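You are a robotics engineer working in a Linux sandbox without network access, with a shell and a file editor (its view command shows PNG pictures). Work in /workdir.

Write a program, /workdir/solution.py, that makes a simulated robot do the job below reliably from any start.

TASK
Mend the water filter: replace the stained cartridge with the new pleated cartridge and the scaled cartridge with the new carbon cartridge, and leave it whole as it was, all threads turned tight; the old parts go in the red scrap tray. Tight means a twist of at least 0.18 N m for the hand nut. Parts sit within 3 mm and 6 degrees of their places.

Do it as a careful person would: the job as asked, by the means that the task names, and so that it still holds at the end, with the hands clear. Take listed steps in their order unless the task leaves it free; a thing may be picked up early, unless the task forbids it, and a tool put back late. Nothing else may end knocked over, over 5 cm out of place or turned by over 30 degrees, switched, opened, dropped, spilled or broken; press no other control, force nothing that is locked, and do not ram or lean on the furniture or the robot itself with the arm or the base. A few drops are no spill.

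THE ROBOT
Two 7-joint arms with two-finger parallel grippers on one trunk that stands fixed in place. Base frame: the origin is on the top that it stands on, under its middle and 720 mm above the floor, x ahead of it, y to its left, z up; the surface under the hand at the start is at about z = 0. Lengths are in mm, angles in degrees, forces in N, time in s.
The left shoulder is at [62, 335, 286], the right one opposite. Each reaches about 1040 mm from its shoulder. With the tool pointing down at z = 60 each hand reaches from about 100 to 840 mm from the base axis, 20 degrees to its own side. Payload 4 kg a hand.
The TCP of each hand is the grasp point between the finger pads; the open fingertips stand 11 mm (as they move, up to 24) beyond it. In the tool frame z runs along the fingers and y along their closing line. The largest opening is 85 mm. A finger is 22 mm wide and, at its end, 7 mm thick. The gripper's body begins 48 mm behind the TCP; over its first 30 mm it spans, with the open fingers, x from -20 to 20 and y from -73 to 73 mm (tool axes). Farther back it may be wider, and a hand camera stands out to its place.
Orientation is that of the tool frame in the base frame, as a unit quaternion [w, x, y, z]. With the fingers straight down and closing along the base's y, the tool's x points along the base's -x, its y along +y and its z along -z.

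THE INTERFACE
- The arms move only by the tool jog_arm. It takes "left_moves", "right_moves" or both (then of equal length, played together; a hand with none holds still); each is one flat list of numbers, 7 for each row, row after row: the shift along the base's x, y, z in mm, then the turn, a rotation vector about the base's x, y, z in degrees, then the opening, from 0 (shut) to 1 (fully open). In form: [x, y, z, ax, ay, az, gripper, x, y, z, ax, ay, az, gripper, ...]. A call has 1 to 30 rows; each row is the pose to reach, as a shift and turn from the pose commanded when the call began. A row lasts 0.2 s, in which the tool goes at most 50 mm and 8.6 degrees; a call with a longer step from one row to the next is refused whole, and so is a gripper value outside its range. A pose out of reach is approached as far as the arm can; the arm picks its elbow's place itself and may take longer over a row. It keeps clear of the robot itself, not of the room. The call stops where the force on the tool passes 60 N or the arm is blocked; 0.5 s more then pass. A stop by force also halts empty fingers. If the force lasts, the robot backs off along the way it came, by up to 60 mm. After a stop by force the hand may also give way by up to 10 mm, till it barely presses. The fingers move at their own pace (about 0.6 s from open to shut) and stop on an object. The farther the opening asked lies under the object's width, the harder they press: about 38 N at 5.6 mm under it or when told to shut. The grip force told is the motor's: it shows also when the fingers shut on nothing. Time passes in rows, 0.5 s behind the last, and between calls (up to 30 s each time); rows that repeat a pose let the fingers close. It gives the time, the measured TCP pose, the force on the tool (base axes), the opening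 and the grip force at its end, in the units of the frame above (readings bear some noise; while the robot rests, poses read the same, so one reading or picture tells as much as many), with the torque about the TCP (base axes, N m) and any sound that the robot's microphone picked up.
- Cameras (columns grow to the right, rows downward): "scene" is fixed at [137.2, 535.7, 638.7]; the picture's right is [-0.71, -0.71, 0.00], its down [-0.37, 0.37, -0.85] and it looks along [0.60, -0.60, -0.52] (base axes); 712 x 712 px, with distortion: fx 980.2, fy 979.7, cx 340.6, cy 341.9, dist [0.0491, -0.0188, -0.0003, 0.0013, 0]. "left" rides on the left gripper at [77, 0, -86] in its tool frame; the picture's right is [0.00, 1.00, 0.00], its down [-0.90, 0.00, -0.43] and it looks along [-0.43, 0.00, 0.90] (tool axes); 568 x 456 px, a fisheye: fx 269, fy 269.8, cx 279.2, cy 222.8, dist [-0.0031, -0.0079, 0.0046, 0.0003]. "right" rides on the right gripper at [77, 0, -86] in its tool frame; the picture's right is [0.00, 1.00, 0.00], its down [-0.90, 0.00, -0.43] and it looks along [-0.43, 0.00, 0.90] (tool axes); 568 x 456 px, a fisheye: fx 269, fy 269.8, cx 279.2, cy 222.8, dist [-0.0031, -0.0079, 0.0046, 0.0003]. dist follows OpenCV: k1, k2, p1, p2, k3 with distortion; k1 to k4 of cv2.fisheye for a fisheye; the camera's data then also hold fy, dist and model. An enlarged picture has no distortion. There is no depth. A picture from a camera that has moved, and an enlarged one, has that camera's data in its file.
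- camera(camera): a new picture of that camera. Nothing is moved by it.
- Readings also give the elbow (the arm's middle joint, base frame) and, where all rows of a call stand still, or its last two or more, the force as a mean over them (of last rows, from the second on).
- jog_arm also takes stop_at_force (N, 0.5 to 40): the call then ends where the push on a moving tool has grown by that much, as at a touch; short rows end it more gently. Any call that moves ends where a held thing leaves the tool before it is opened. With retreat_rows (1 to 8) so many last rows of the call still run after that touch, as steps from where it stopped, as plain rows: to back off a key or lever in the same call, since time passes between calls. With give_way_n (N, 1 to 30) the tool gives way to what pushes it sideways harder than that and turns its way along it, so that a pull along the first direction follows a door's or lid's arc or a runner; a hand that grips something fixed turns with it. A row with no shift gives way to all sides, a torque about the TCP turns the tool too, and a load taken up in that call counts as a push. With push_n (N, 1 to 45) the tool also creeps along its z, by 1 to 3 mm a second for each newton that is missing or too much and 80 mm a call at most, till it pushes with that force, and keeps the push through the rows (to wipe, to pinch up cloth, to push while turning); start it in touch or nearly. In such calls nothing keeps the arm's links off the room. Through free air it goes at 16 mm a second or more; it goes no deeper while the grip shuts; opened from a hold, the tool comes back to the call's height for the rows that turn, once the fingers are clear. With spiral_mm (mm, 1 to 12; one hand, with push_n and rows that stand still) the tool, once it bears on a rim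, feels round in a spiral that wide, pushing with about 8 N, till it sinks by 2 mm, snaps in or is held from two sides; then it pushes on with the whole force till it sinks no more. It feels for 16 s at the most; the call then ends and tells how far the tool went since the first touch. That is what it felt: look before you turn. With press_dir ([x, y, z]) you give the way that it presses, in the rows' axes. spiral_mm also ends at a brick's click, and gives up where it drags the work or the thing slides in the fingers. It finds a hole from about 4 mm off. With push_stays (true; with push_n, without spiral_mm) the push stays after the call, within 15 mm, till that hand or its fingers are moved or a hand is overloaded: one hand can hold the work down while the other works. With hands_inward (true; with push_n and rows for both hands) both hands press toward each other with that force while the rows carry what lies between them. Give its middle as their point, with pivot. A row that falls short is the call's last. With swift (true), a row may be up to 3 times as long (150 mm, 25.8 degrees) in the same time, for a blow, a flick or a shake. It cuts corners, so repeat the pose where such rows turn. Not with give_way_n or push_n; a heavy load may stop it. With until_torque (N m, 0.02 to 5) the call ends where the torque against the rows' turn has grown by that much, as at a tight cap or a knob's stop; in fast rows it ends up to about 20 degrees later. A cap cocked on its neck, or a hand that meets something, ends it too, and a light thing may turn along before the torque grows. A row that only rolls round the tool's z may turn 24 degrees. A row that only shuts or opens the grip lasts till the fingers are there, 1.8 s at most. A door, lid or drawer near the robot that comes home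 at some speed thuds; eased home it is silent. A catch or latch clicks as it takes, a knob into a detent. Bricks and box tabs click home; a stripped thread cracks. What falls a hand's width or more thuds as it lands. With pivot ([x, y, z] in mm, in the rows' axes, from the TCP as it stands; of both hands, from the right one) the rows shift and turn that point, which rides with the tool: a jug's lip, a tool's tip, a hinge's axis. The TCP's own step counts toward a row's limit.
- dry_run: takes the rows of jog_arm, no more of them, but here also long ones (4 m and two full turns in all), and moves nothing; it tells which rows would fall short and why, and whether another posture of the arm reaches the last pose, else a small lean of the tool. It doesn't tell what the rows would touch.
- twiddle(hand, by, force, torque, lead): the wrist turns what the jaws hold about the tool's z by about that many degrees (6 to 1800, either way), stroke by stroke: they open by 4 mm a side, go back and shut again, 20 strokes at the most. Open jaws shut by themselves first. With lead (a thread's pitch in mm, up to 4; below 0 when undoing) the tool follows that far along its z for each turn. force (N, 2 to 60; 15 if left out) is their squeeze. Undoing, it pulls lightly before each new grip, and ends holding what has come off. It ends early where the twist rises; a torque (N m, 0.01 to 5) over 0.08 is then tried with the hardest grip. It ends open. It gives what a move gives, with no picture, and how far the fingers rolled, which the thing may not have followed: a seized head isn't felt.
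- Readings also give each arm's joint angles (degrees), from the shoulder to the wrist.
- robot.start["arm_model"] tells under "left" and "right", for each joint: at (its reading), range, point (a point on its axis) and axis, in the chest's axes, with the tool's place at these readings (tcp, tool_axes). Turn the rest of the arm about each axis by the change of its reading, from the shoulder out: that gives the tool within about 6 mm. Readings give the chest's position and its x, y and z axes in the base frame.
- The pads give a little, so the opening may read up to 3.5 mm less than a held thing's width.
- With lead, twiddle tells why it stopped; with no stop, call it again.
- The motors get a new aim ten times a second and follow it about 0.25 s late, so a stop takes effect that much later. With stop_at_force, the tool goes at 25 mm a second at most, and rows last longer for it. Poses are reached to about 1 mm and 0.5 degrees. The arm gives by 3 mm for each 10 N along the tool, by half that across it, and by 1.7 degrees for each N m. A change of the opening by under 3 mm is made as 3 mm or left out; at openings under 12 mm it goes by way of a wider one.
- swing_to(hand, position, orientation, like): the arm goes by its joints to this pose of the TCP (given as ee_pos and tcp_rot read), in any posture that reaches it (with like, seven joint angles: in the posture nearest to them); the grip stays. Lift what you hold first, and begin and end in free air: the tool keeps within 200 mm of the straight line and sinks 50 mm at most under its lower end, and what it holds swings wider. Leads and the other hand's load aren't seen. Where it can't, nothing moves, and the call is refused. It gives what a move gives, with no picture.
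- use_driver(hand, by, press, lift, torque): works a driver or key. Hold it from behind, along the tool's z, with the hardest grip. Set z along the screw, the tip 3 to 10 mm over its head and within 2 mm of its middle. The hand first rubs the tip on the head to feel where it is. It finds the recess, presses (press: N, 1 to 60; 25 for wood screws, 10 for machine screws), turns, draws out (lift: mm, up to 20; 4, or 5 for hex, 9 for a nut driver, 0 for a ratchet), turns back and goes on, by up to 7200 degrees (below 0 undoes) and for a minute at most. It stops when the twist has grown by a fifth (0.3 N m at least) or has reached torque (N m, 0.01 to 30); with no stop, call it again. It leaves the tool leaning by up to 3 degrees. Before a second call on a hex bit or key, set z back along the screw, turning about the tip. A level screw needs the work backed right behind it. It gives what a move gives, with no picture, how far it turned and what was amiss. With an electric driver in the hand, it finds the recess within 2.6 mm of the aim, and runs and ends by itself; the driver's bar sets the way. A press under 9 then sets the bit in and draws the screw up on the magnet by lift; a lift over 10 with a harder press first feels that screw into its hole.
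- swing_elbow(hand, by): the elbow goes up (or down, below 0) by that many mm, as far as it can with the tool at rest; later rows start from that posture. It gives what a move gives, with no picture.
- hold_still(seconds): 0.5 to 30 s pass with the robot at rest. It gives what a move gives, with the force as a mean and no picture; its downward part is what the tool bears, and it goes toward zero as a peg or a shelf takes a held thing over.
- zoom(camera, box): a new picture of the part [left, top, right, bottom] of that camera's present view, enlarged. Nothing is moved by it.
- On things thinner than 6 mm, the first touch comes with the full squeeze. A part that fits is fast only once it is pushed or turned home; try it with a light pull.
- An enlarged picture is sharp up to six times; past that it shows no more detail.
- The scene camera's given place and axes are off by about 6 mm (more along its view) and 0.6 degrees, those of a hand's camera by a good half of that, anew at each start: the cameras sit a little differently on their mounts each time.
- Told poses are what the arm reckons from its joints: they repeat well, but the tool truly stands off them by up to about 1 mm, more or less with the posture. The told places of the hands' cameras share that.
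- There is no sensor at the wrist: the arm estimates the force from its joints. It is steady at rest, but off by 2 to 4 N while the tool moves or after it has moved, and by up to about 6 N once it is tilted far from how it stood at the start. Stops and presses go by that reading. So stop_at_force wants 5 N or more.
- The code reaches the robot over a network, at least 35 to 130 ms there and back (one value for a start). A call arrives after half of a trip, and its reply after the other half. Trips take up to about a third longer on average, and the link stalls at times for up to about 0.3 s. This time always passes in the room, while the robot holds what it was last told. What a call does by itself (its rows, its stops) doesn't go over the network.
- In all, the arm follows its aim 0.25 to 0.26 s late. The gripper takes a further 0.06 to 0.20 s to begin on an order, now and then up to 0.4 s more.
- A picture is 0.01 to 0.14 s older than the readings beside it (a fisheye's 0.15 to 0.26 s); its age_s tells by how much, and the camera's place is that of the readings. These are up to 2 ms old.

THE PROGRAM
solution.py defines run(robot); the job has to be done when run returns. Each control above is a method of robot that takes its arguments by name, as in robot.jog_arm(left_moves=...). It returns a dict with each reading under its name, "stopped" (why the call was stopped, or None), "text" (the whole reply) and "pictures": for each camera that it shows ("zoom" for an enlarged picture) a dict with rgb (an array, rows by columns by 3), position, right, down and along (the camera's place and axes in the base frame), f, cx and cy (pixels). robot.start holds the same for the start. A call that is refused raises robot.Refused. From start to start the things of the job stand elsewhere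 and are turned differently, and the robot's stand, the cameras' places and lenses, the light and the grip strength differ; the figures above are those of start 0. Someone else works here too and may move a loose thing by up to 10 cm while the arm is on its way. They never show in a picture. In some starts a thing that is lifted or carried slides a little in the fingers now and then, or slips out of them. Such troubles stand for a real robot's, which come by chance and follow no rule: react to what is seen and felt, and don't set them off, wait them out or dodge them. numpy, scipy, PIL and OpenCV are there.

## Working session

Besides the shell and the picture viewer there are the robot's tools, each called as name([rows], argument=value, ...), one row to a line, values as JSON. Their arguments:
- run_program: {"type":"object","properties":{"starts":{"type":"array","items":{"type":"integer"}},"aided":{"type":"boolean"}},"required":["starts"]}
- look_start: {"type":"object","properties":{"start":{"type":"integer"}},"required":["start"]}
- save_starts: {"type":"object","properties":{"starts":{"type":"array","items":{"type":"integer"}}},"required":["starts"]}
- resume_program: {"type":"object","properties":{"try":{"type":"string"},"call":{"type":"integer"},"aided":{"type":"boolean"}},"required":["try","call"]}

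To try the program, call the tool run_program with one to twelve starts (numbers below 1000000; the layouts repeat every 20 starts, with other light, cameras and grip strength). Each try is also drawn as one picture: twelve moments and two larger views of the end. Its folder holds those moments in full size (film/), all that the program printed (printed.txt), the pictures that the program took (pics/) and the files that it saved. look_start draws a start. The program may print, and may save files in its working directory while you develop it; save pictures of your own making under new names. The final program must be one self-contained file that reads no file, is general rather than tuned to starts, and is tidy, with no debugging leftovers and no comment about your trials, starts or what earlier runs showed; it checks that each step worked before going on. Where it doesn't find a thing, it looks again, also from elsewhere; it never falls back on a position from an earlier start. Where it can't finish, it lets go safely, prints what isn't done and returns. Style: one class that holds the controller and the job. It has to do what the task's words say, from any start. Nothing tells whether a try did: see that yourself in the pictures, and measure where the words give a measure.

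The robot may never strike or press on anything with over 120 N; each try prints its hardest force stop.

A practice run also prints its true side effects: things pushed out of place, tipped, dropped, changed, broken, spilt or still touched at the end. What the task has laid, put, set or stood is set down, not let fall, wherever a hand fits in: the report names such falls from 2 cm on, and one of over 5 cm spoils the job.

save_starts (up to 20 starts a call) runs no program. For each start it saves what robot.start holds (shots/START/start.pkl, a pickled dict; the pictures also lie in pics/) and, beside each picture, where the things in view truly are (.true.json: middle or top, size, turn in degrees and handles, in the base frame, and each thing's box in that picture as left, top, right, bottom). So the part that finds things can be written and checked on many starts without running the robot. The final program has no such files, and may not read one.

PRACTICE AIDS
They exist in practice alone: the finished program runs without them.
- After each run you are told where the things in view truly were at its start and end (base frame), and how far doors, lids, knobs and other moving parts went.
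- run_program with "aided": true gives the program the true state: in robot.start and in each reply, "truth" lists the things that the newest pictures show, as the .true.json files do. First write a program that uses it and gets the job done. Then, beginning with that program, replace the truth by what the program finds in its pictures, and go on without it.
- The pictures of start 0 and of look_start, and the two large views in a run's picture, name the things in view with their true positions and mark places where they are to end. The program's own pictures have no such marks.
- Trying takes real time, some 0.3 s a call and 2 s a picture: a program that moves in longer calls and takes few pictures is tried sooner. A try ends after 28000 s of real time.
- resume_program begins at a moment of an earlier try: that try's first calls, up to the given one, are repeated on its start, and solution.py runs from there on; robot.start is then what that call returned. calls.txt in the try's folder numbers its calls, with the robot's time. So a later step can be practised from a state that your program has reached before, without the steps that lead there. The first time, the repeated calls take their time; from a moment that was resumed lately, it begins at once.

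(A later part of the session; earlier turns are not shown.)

```bash
cd /workdir; ls runs; cut -c1-330 runs/014_start1/printed.txt | grep -v "^roll 0 " | head -60
```

```text
002_start9
003_start0
004_start0
005_start0
006_start0
007_start0
008_start0
009_start0
010_start0
011_start0
012_start0
013_start0
014_start1
014_start3
roll -108.50653756799237 t 9.6 8 hd 137.3 tilt 0.1 [639.7, 16.2, 238.7] [-0.2, 0.9, 0.1] 0.1 53.1 J -100.5 175.1 nut -180.0 [640.0, 15.0, 160.0] 0 foot -180.0 [640.0, 15.0, 90.0] eft hand out of reach, approached as far as the arm can: row 3 (row 3: joint 7 at its end (1 is at the should
roll -257 t 10.6 9 hd 136.8 tilt 0.1 [639.2, 16.2, 239.1] [0.6, 0.5, -0.4] 0.01 53.1 J -103.5 175.5 nut -180.0 [640.0, 15.0, 160.0] 0 foot -180.0 [640.0, 15.0, 90.0] left hand out of reach, approached as far as the arm can: row 1 (row 1: joint 7 at its end (1 is at the should
roll 45 t 18.4 27 hd -140.8 tilt 0.3 [639.7, 14.8, 174.8] [-1.2, 2.6, 15.1] 0.02 35.7 J -92.1 87.5 nut -135.0 [640.0, 15.0, 160.0] 0 foot -180.0 [640.0, 15.0, 90.0] 
roll 270 t 26.5 57 hd 129.4 tilt 0.1 [639.8, 15.0, 175.5] [-1.5, 1.1, 4.1] -0.1 35.7 J -51.0 -174.5 nut 136.0 [640.0, 15.0, 161.0] 0 foot -180.0 [640.0, 15.0, 90.0] 
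roll -315 t 33.9 65 hd 174.3 tilt 0.3 [640.1, 15.3, 171.8] [0.2, 0.8, -1.1] 0.1 49.2 J -83.5 133.8 nut 136.0 [640.0, 15.0, 161.0] 0 foot -180.0 [640.0, 15.0, 90.0] 
roll 315 t 45.7 106 hd 129.8 tilt 0.5 [640.1, 14.8, 176.6] [-1.5, 3.7, 5.7] -0.1 35.1 J -29.6 -168.6 nut 90.0 [640.0, 15.0, 162.0] 0 foot -180.0 [640.0, 15.0, 90.0] 
roll -315 t 53.3 114 hd 174.7 tilt 0.5 [640.2, 14.8, 172.1] [-0.2, 0.7, 1.0] 0.05 49.2 J -72.3 134.7 nut 90.0 [640.0, 15.0, 162.0] 0 foot -180.0 [640.0, 15.0, 90.0] 
roll 315 t 64.6 148 hd 129.6 tilt 0.1 [639.8, 15.2, 177.9] [-0.2, 1.0, 5.1] -0.05 35.7 J -14.9 -163.2 nut 45.0 [640.0, 15.0, 163.0] 0 foot -180.0 [640.0, 15.0, 90.0] 
roll -315 t 72.2 156 hd 174.6 tilt 0.3 [639.6, 15.2, 173.8] [0.4, 0.9, -0.6] 0.02 49.2 J -62.4 137.6 nut 45.0 [640.0, 15.0, 163.0] 0 foot -180.0 [640.0, 15.0, 90.0] 
roll 315 t 83.5 190 hd 129.4 tilt 0.3 [640.1, 14.9, 179.1] [-2.2, -0.4, 3.9] -0.01 35.1 J -3.7 -159.2 nut -1.0 [640.0, 15.0, 164.0] 0 foot -180.0 [640.0, 15.0, 90.0] 
roll -315 t 90.9 198 hd 174.4 tilt 0.1 [640.1, 15.4, 174.5] [-0.7, 0.7, 0.1] 0.11 49.2 J -55.7 139.3 nut -1.0 [640.0, 15.0, 164.0] 0 foot -180.0 [640.0, 15.0, 90.0] 
roll 315 t 102.7 237 hd 129.3 tilt 0.1 [640.1, 15.0, 180.8] [-0.9, 1.4, 6.4] -0.03 35.7 J 3.2 -156.7 nut -45.0 [640.0, 15.0, 165.0] 0 foot -180.0 [640.0, 15.0, 90.0] 
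roll -315 t 110.0 245 hd 174.3 tilt 0.3 [639.6, 14.1, 176.5] [-0.9, 1.2, 1.1] 0.17 49.5 J -53.6 140.3 nut -45.0 [640.0, 15.0, 165.0] 0 foot -180.0 [640.0, 15.0, 90.0] 
roll 315 t 121.3 281 hd 129.8 tilt 0.4 [640.2, 14.9, 181.1] [1.5, -2.0, 3.9] -0.02 35.1 J 5.1 -156.3 nut -91.0 [640.0, 15.0, 166.0] 0 foot -180.0 [640.0, 15.0, 90.0] 
roll -315 t 128.5 288 hd 174.7 tilt 0.3 [640.4, 16.2, 176.7] [1.1, 1.5, 0.6] 0.12 50.1 J -57.3 138.7 nut -92.0 [640.0, 15.0, 166.0] 0 foot -180.0 [640.0, 15.0, 90.0] 
roll 315 t 139.8 323 hd 129.3 tilt 0.3 [640.3, 14.8, 182.4] [-0.3, 3.2, 5.1] 0.18 35.7 J 1.6 -157.3 nut -137.0 [641.0, 15.0, 167.0] 0 foot -180.0 [640.0, 15.0, 90.0] 
roll -315 t 147.1 331 hd 174.4 tilt 0.2 [639.8, 14.4, 178.0] [0.6, -0.2, 0.0] 0.01 49.5 J -53.8 140.1 nut -137.0 [641.0, 15.0, 167.0] 0 foot -180.0 [640.0, 15.0, 90.0] 
roll 315 t 158.4 364 hd 129.4 tilt 0.3 [640.1, 15.5, 182.1] [-0.9, 0.8, 4.8] 0.09 35.1 J 4.9 -156.2 nut 178.0 [641.0, 15.0, 167.0] 0 foot -180.0 [640.0, 15.0, 90.0] 
roll -315 t 166.0 371 hd 174.6 tilt 0.1 [640.1, 15.2, 177.2] [-0.4, -0.1, 0.9] 0.11 50.1 J -57.2 138.9 nut 178.0 [641.0, 15.0, 167.0] 0 foot -180.0 [640.0, 15.0, 90.0] 
roll 315 t 177.8 396 hd 129.4 tilt 0.4 [639.9, 15.3, 182.4] [-1.0, 2.9, 5.4] 0.15 36.0 J 1.5 -157.4 nut 133.0 [641.0, 15.0, 167.0] 0 foot -180.0 [640.0, 15.0, 90.0] 
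56 down 182.1 [640.1, 15.0, 169.7] [-0.1, 0.8, 0.1] [-0.29, -0.06, 0.24] 52.5 
roll -315 t 191.3 430 hd 174.4 tilt 0.3 [640.2, 14.6, 170.1] [-1.1, 1.5, 6.1] 0.13 39.6 J -46.3 141.9 nut 129.0 [640.0, 15.0, 167.0] 0 foot -180.0 [640.0, 15.0, 90.0] 
roll 315 t 198.4 438 hd 129.6 tilt 0.2 [639.8, 14.7, 166.2] [0.3, 1.0, -0.5] 0.02 49.2 J 48.6 -141.6 nut 129.0 [640.0, 15.0, 167.0] 0 foot -180.0 [640.0, 15.0, 90.0] 
roll -315 t 209.7 471 hd 174.5 tilt 0.4 [639.7, 15.0, 180.7] [-2.2, 1.9, 6.5] -0.01 36.0 J -12.6 153.0 nut 175.0 [641.0, 15.0, 166.0] 0 foot -180.0 [641.0, 15.0, 90.0] 
roll 315 t 217.0 479 hd 129.6 tilt 0.1 [640.0, 14.9, 176.0] [-1.0, 0.2, 0.2] 0.09 49.5 J 58.5 -139.2 nut 175.0 [641.0, 15.0, 166.0] 0 foot -180.0 [641.0, 15.0, 90.0] 
solution.py:78: RuntimeWarning: invalid value encountered in arccos
  print('roll',deg,'t',l['clock'],int(time.time()-t0),'hd %.1f tilt %.1f'%(np.degrees(np.arctan2(R[1,0],R[0,0])),np.degrees(np.arccos(-R[2,2]))),l['left_ee_pos'],l['left_ft_force'],l['left_moment'][2],l['left_opening'],'J',l['left_joint angles'][2],l['left_joint angles'][6],'nut',y.get('yaw'),y.get('centre'),y.get('tilt'),'foot'
roll -315 t 229.1 518 hd -65.9 tilt 0.3 [640.6, 14.0, 179.9] [0.6, 0.5, 1.5] 0.1 34.8 J 21.2 44.8 nut -21.0 [640.0, 15.0, 165.0] 0 foot -180.0 [641.0, 15.0, 90.0]  stopped in row 10 (left hand): the torque grew by the amount asked; the commanded pose is now the measured one
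roll -15 t 238.9 530 hd 130.6 tilt 0.2 [639.8, 15.5, 175.5] [3.4, -1.6, 3.3] 0.08 35.7 J -105.4 175.6 nut -21.0 [640.0, 15.0, 165.0] 0 foot -180.0 [640.0, 15.0, 90.0]  left hand out of reach, approached as far as the arm can: row 1 (row 1: joint 7 at its end (1 is at the should
roll -15 t 244.6 541 hd 130.6 tilt 0.2 [639.8, 15.5, 175.6] [0.8, 0.2, 0.5] 0.06 35.7 J -103.4 175.7 nut -21.0 [640.0, 15.0, 165.0] 0 foot -180.0 [640.0, 15.0, 90.0]  left hand out of reach, approached as far as the arm can: row 1 (row 1: joint 7 at its end (1 is at the should
roll -15 t 249.3 550 hd 130.6 tilt 0.2 [639.8, 15.5, 175.6] [0.7, 0.2, 0.8] 0.06 35.7 J -103.4 175.7 nut -21.0 [640.0, 15.0, 165.0] 0 foot -180.0 [640.0, 15.0, 90.0]  left hand out of reach, approached as far as the arm can: row 1 (row 1: joint 7 at its end (1 is at the should
roll -15 t 254.1 559 hd 130.6 tilt 0.2 [639.8, 15.5, 175.6] [0.7, 0.0, 0.6] 0.08 35.7 J -103.4 175.7 nut -21.0 [640.0, 15.0, 165.0] 0 foot -180.0 [640.0, 15.0, 90.0]  left hand out of reach, approached as far as the arm can: row 1 (row 1: joint 7 at its end (1 is at the should
roll -15 t 258.9 568 hd 130.6 tilt 0.2 [639.8, 15.5, 175.7] [0.7, 0.1, 0.3] 0.07 35.7 J -103.4 175.7 nut -21.0 [640.0, 15.0, 165.0] 0 foot -180.0 [640.0, 15.0, 90.0]  left hand out of reach, approached as far as the arm can: row 1 (row 1: joint 7 at its end (1 is at the should
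roll -15 t 263.7 578 hd 130.6 tilt 0.2 [639.8, 15.5, 175.7] [0.8, 0.2, 0.5] 0.08 35.7 J -103.4 175.7 nut -21.0 [640.0, 15.0, 165.0] 0 foot -180.0 [640.0, 15.0, 90.0]  left hand out of reach, approached as far as the arm can: row 1 (row 1: joint 7 at its end (1 is at the should
roll -15 t 268.3 586 hd 130.7 tilt 0.2 [639.8, 15.4, 175.8] [0.6, 0.2, 0.3] 0.07 35.7 J -103.4 175.7 nut -21.0 [640.0, 15.0, 165.0] 0 foot -180.0 [640.0, 15.0, 90.0]  left hand out of reach, approached as far as the arm can: row 1 (row 1: joint 7 at its end (1 is at the should
roll -15 t 273.3 595 hd 130.7 tilt 0.3 [639.8, 15.4, 175.8] [0.7, 0.1, 0.6] 0.08 35.7 J -103.4 175.7 nut -21.0 [640.0, 15.0, 165.0] 0 foot -180.0 [640.0, 15.0, 90.0]  left hand out of reach, approached as far as the arm can: row 1 (row 1: joint 7 at its end (1 is at the should
roll -15 t 278.1 604 hd 130.7 tilt 0.3 [639.8, 15.4, 175.9] [0.8, 0.2, 0.4] 0.06 35.7 J -103.4 175.7 nut -21.0 [640.0, 15.0, 165.0] 0 foot -180.0 [640.0, 15.0, 90.0]  left hand out of reach, approached as far as the arm can: row 1 (row 1: joint 7 at its end (1 is at the should
roll -15 t 282.8 613 hd 130.7 tilt 0.3 [639.8, 15.4, 175.9] [0.8, 0.2, 0.3] 0.06 35.7 J -103.4 175.7 nut -21.0 [640.0, 15.0, 165.0] 0 foot -180.0 [640.0, 15.0, 90.0]  left hand out of reach, approached as far as the arm can: row 1 (row 1: joint 7 at its end (1 is at the should
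roll -15 t 287.6 621 hd 130.7 tilt 0.3 [639.9, 15.4, 176.0] [0.9, 0.3, 0.5] 0.07 35.7 J -103.4 175.7 nut -21.0 [640.0, 15.0, 165.0] 0 foot -180.0 [640.0, 15.0, 90.0]  left hand out of reach, approached as far as the arm can: row 1 (row 1: joint 7 at its end (1 is at the should
roll -15 t 292.8 630 hd 130.7 tilt 0.3 [639.9, 15.4, 176.0] [0.9, 0.2, 2.6] 0.08 35.7 J -103.4 175.7 nut -21.0 [640.0, 15.0, 165.0] 0 foot -180.0 [640.0, 15.0, 90.0]  left hand out of reach, approached as far as the arm can: row 1 (row 1: joint 7 at its end (1 is at the should
```

```bash
cd /workdir; ls; ls dev runs; cat dev/base.py; cat dev/base2.py
```

```text
dev
pics
runs
shots
solution.py
start0
tmp
dev:
base.py
base2.py
exp1.py
exp2.py
exp3.py
kin.py
mont.py

runs:
002_start9
003_start0
004_start0
005_start0
006_start0
007_start0
008_start0
009_start0
010_start0
011_start0
012_start0
013_start0
014_start1
014_start3
import numpy as np, cv2, pickle
from scipy.spatial.transform import Rotation as Rot
np.set_printoptions(precision=2,suppress=True,linewidth=200)
def rotm(q): return Rot.from_quat([q[1],q[2],q[3],q[0]]).as_matrix()
def quat(R):
    q=Rot.from_matrix(R).as_quat(); return [float(q[3]),float(q[0]),float(q[1]),float(q[2])]
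R0=np.diag([-1.,1,-1])
def orient(head,tilt=0):
    return Rot.from_euler('z',head,degrees=True).as_matrix()@Rot.from_euler('y',-tilt,degrees=True).as_matrix()@R0
class B:
    def __init__(s,robot):
        s.r=robot; s.last=dict(robot.start); s.grip={h:min(1,s.last[h+'_opening']/85) for h in('left','right')}; s.n=0
    def take(s,r,tag=''):
        s.n+=1
        s.last.update(r); return r
    def pose(s,h): return np.array(s.last[h+'_ee_pos'],float),rotm(s.last[h+'_tcp_rot'])
    def show(s,h,tag=''):
        l=s.last
        print(s.n,tag,'t',l['clock'],'p',l[h+'_ee_pos'],'q',l[h+'_tcp_rot'],'F',l[h+'_ft_force'],'M',l[h+'_moment'],'op',l[h+'_opening'],l[h+'_grasp_force'],'J',l[h+'_joint angles'],'stop',l['stopped'])
    def truth(s): return {t['name']:t for t in s.last['truth']}
    def go(s,h,p=None,R=None,g=None,v=40,w=7.5,hold=1,**kw):
        p0,Ra=s.pose(h)
        d=np.zeros(3) if p is None else np.array(p,float)-p0
        rv=np.zeros(3) if R is None else Rot.from_matrix(R@Ra.T).as_rotvec(degrees=True)
        if g is not None: s.grip[h]=g
        n=max(1,int(np.ceil(max(np.linalg.norm(d)/v,np.linalg.norm(rv)/w))))
        n=min(n,30-hold)
        rows=[]
        for i in list(range(1,n+1))+[n]*hold: rows+= [*(d*i/n),*(rv*i/n),s.grip[h]]
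        r=s.take(s.r.jog_arm(**{h+'_moves':[float(x) for x in rows]},**kw))
        if 'out of reach' in r['text']: raise RuntimeError(r['text'])
        return r
    def cam(s,c): return s.take(s.r.camera(camera=c))['pictures'][c]
    def zoom(s,c,box): return s.take(s.r.zoom(camera=c,box=[int(b) for b in box]))['pictures']['zoom']
def proj(pic,P):
    P=np.atleast_2d(np.array(P,float))-pic['position']
    c=P@np.array([pic['right'],pic['down'],pic['along']]).T
    if pic.get('model')=='fisheye':
        r=np.hypot(c[:,0],c[:,1]); th=np.arctan2(r,c[:,2]); k=pic['dist']
        td=th*(1+k[0]*th**2+k[1]*th**4+k[2]*th**6+k[3]*th**8); xy=c[:,:2]*(td/np.maximum(r,1e-9))[:,None]
    else: xy=c[:,:2]/c[:,2:]
    return xy*[pic['f'],pic.get('fy',pic['f'])]+[pic['cx'],pic['cy']]
def Rz(a): return Rot.from_euler('z',a,degrees=True).as_matrix()
def Ry(a): return Rot.from_euler('y',a,degrees=True).as_matrix()
def tool(head,tilt=0): return Rz(head)@Ry(-tilt)@np.diag([1.,-1,-1])
SH={'left':np.array([60,330,285.7]),'right':np.array([60,-330,285.7])}
SG={'left':np.array([-1,1,1,1,1,1,1.]),'right':np.array([1,1,-1,1,-1,1,-1.])}
def ik(h,p,R,br):
    w=np.array(p)-309.5*R[:,2]-SH[h]; d=np.linalg.norm(w); a,b=420.8,314.3
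    if not 243<d<735: return None
    phi=np.degrees(np.arctan2(w[1],w[0])); be=np.degrees(np.arccos((d*d-a*a-b*b)/(2*a*b)))
    al=np.degrees(np.arctan2(np.hypot(w[0],w[1]),w[2])-np.arccos((a*a+d*d-b*b)/(2*a*d)))
    W=(Rz(phi)@Ry(al+be)).T@R@np.diag([-1,-1,1.])
    c6=br*np.degrees(np.arccos(W[2,2])); c5=np.degrees(np.arctan2(br*W[1,2],br*W[0,2])); c7=np.degrees(np.arctan2(br*W[2,1],-br*W[2,0]))
    return SG[h]*[phi,al,0,be,c5,c6,c7]
```

```bash
cd /workdir; cat dev/exp1.py; cat dev/exp2.py; cat dev/exp3.py
```

```text
def short(r): return ' | '.join(l for l in r['text'].split('\n') if not l.startswith(('right','chest','left_')))
def run(robot):
    b=B(robot); h='left'; b.grip[h]=0
    def snap(P,half=50):
        p=b.cam(h); u=proj(p,P)[0]; return b.zoom(h,[u[0]-half,u[1]-half,u[0]+half,u[1]+half])
    def tr(*names):
        T=b.truth()
        for n in names: print('     ',T.get(n))
    def at(x,y,z,R): return np.array([x,y,z])-8*R[:,2]
    def down(p,f=8):
        r=b.go(h,p,v=5,stop_at_force=f); b.show(h,'down'); print('    ',short(r))
    def swing(p,R,br):
        q=ik(h,p,R,br); r=b.take(robot.swing_to(hand=h,position=[float(v) for v in p],orientation=quat(R),like=[float(v) for v in q])); b.show(h,'swing'); print('    ',q,short(r))
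    p,R=b.pose(h); hd=np.degrees(np.arctan2(R[1,0],R[0,0])); print(hd)
    R=tool(hd)
    b.go(h,[640,15,215],R,v=10); b.show(h,'lift'); snap([640,15,208]); tr('hand nut')
    b.go(h,[640,-110,215],R); b.go(h,[640,-110,45],R); down([640,-110,25]); b.go(h,g=0.65); b.show(h,'open'); b.go(h,[640,-110,100]); snap([640,-110,28]); tr('hand nut')
    R=tool(-25); b.go(h,[640,-110,215],R,w=20*0+8); b.go(h,[640,15,215],R); snap([640,15,160]); b.go(h,[640,15,163],R,v=10); b.go(h,g=0); b.show(h,'grip collar'); snap([640,15,150])
    b.go(h,[640,15,220],R,v=10); b.show(h,'lift'); snap([640,15,207]); tr('sealing collar')
    b.go(h,[560,-110,220],R); b.go(h,[560,-110,50],R); down([560,-110,28]); b.go(h,g=0.65); b.show(h,'open'); b.go(h,[560,-110,100]); snap([560,-110,22]); tr('sealing collar')
    b.go(h,[560,-50,300],R,g=1)
    R=tool(20,40); swing(at(640,15,280,R),R,-1); snap([640,15,172],30)
    b.go(h,at(640,15,200,R),R); snap([640,15,172]); down(at(640,15,117,R)); snap([640,15,139],90); b.go(h,g=0); b.show(h,'grip bowl'); snap([640,15,139],90)
    b.go(h,at(640,15,277,R),R,v=10); b.show(h,'lift'); snap([640,15,300],90); tr('filter bowl')
    b.go(h,at(730,-110,277,R),R); b.go(h,at(730,-110,110,R),R); down(at(730,-110,85,R)); b.go(h,g=1); b.go(h,at(730,-110,200,R),R); snap([730,-110,117],60); tr('filter bowl')
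    b.go(h,at(730,-110,240,R),R,g=0.75); b.go(h,at(640,15,240,R),R); snap([640,15,172],30); b.go(h,at(640,15,160,R),R); down(at(640,15,120,R)); b.go(h,g=0); b.show(h,'grip scaled'); snap([640,15,132],60)
    b.go(h,at(640,15,215,R),R,v=10); b.show(h,'lift'); snap([640,15,227],60); snap([640,15,172],20); tr('scaled cartridge')
    R2=tool(5,40); b.go(h,at(860,15,215,R2),R2); b.show(h); b.go(h,at(860,15,65,R2),R2); down(at(860,15,40,R2)); b.go(h,g=0.62); b.go(h,at(860,15,230,R2),R2); tr('scaled cartridge'); b.cam(h)
    b.go(h,at(640,15,230,R),R,g=0.75); snap([640,15,172],30); b.go(h,at(640,15,120,R),R); down(at(640,15,73,R)); b.cam('scene'); b.go(h,g=0); b.show(h,'grip stained'); snap([640,15,85],60)
    b.go(h,at(640,15,215,R),R,v=10); b.show(h,'lift'); snap([640,15,227],60); snap([640,15,172],20); tr('stained cartridge')
    b.go(h,at(805,15,215,R2),R2); b.go(h,at(805,15,65,R2),R2); down(at(805,15,40,R2)); b.go(h,g=0.62); b.go(h,at(805,15,230,R2),R2); b.cam(h); tr('stained cartridge')
    b.go(h,at(640,15,230,R),R,g=0.75); snap([640,15,172],30)
import time
def short(r): return ' | '.join(l[:110] for l in r['text'].split('\n') if not l.startswith(('right','chest','left_','left j')))
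def run(robot):
    b=B(robot); h='left'; b.grip[h]=0.75
    def snap(P,half=50):
        p=b.cam(h); u=proj(p,P)[0]; return b.zoom(h,[u[0]-half,u[1]-half,u[0]+half,u[1]+half])
    def tr(*names):
        T=b.truth()
        for n in names: print('     ',T.get(n))
    def at(x,y,z,R): return np.array([x,y,z])-8*R[:,2]
    def show(tag):
        l=b.last; print(b.n,tag,l['clock'],l['left_ee_pos'],l['left_ft_force'],l['left_moment'],l['left_opening'],(l['stopped'] or '')[:90])
    def down(p,f=8):
        r=b.go(h,p,v=5,stop_at_force=f); show('down')
    def swing(p,R,br):
        q=ik(h,p,R,br); r=b.take(robot.swing_to(hand=h,position=[float(v) for v in p],orientation=quat(R),like=[float(v) for v in q])); show('swing')
    R=tool(20,40); b.go('right',[440,-310,690],orient(0,45)); b.show('right'); b.cam('right')
    for (x,y),zs,name in (((500,25),38,'new pleated cartridge'),((431,6),85,'new carbon cartridge')):
        b.go(h,at(x,y,230,R),R,g=0.75); b.go(h,at(x,y,110,R),R); snap([x,y,55]); down(at(x,y,43,R)); b.go(h,g=0); show('grip'); snap([x,y,55],70)
        b.go(h,at(x,y,225,R),R); b.go(h,at(640,15,213,R),R); b.go(h,at(640,15,213,R),R); snap([640,15,225],70); snap([640,15,172],22); tr(name)
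        down(at(640,15,170,R)); down(at(640,15,zs+30,R)); b.go(h,g=0.7); tr(name); b.go(h,at(640,15,230,R),R,v=20); snap([640,15,zs+47]); tr(name)
    b.go(h,at(730,-110,230,R),R,g=1); snap([730,-110,117],70); down(at(730,-110,95,R)); snap([730,-110,117],90); b.go(h,g=0); show('grip'); snap([730,-110,117],90)
    b.go(h,at(730,-110,277,R),R); b.go(h,at(640,15,277,R),R); snap([640,15,300],90); down(at(640,15,200,R)); down(at(640,15,110,R)); b.go(h,g=1); b.go(h,at(640,15,270,R),R,v=20); snap([640,15,139]); tr('filter bowl')
    R=tool(-25); swing([600,-50,260],R,1); b.go(h,[559,-110,100],R,g=0.7); down([559,-110,33]); b.go(h,g=0); show('grip'); b.go(h,[559,-110,215],R); b.go(h,[640,15,203],R); b.go(h,[640,15,203],R); snap([640,15,190]); tr('sealing collar')
    down([640,15,152]); b.go(h,g=0.7); b.go(h,[640,15,220],R); snap([640,15,160]); tr('sealing collar')
    b.go(h,[640,-110,220],R); b.go(h,[640,-110,80],R); down([640,-110,32]); b.go(h,g=0); show('grip'); snap([640,-110,28]); b.go(h,[640,-110,215],R); b.go(h,[640,15,202],R); b.go(h,[640,15,202],R); snap([640,15,198]); tr('hand nut')
    down([640,15,170]); snap([640,15,180]); tr('hand nut')
import time
def short(r): return ' | '.join(l[:110] for l in r['text'].split('\n') if not l.startswith(('right','chest','left_','left j')))
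def run(robot):
    b=B(robot); h='left'; b.grip[h]=0.75
    def snap(P,half=50):
        p=b.cam(h); u=proj(p,P)[0]; return b.zoom(h,[u[0]-half,u[1]-half,u[0]+half,u[1]+half])
    def tr(*names):
        T=b.truth()
        for n in names: print('     ',T.get(n))
    def at(x,y,z,R): return np.array([x,y,z])-8*R[:,2]
    def show(tag):
        l=b.last; print(b.n,tag,l['clock'],l['left_ee_pos'],l['left_ft_force'],l['left_moment'],l['left_opening'],(l['stopped'] or '')[:90])
    def down(p,f=8):
        r=b.go(h,p,v=5,stop_at_force=f); show('down')
    def swing(p,R,br):
        q=ik(h,p,R,br); r=b.take(robot.swing_to(hand=h,position=[float(v) for v in p],orientation=quat(R),like=[float(v) for v in q])); show('swing')
    t0=time.time()
    def roll(deg,step,g,dz=0,hold=2,**kw):
        n=max(1,int(np.ceil(abs(deg)/step))); rows=[]
        for i in list(range(1,n+1))+[n]*hold: rows+=[0,0,dz*i/n,0,0,deg*i/n,g]
        r=b.take(robot.jog_arm(left_moves=rows,**kw)); l=b.last; R=b.pose(h)[1]
        y=b.truth().get('hand nut',{}); f=b.truth().get('water filter foot',{})
        print('roll',deg,'t',l['clock'],int(time.time()-t0),'hd %.1f tilt %.1f'%(np.degrees(np.arctan2(R[1,0],R[0,0])),np.degrees(np.arccos(-R[2,2]))),l['left_ee_pos'],l['left_ft_force'],l['left_moment'][2],l['left_opening'],'J',l['left_joint angles'][2],l['left_joint angles'][6],'nut',y.get('yaw'),y.get('centre'),y.get('tilt'),'foot',f.get('yaw'),f.get('centre'),short(r)[14:])
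        return r
    x,y,_=b.truth()['hand nut']['centre']
    b.go('right',[440,-310,690],orient(0,45))
    rad=np.degrees(np.arctan2(y-330,x-60)); p,R=b.pose(h)
    b.go(h,[x,y,240],R,g=0.62); hd=np.degrees(np.arctan2(R[1,0],R[0,0]))%360
    roll(rad+100-hd,22,0.62); roll(-257,22,0.62)
    R=tool(rad-157); b.go(h,[x,y,200],R); b.cam(h); b.go(h,[x,y,175],R); b.go(h,[x,y,175],R)
    z=175
    for i in range(9):
        roll(0,1,0,hold=0)
        if i==0: roll(45,6,0,push_n=15); roll(270,22.5,0,push_n=5)
        else: roll(315,22.5,0,push_n=5)
        if i==8: break
        roll(0,1,0.58,hold=0); roll(-315,22.5,0.58,hold=0); z=b.truth()['hand nut']['centre'][2]+15; b.go(h,[x,y,z],R)
    roll(0,1,0,dz=30); snap([x,y,200]); R=tool(rad+158); b.go(h,[x,y,205],R); down([x,y,170])
    for i in range(9):
        r=roll(-315,22.5,0,push_n=6,until_torque=0.3)
        if r['stopped']: break
        roll(0,1,0.58,hold=0); roll(315,22.5,0.58,hold=0); z=b.truth()['hand nut']['centre'][2]+15; b.go(h,[x,y,z],R); roll(0,1,0,hold=0)
    roll(0,1,0.58); b.go(h,[x,y,175],tool(rad+158)); 
    for i in range(12):
        roll(0,1,0); r=roll(-15,3,0,push_n=20); roll(0,1,0); roll(0,1,0.58)
        if 'crack' in r['text']: break
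```

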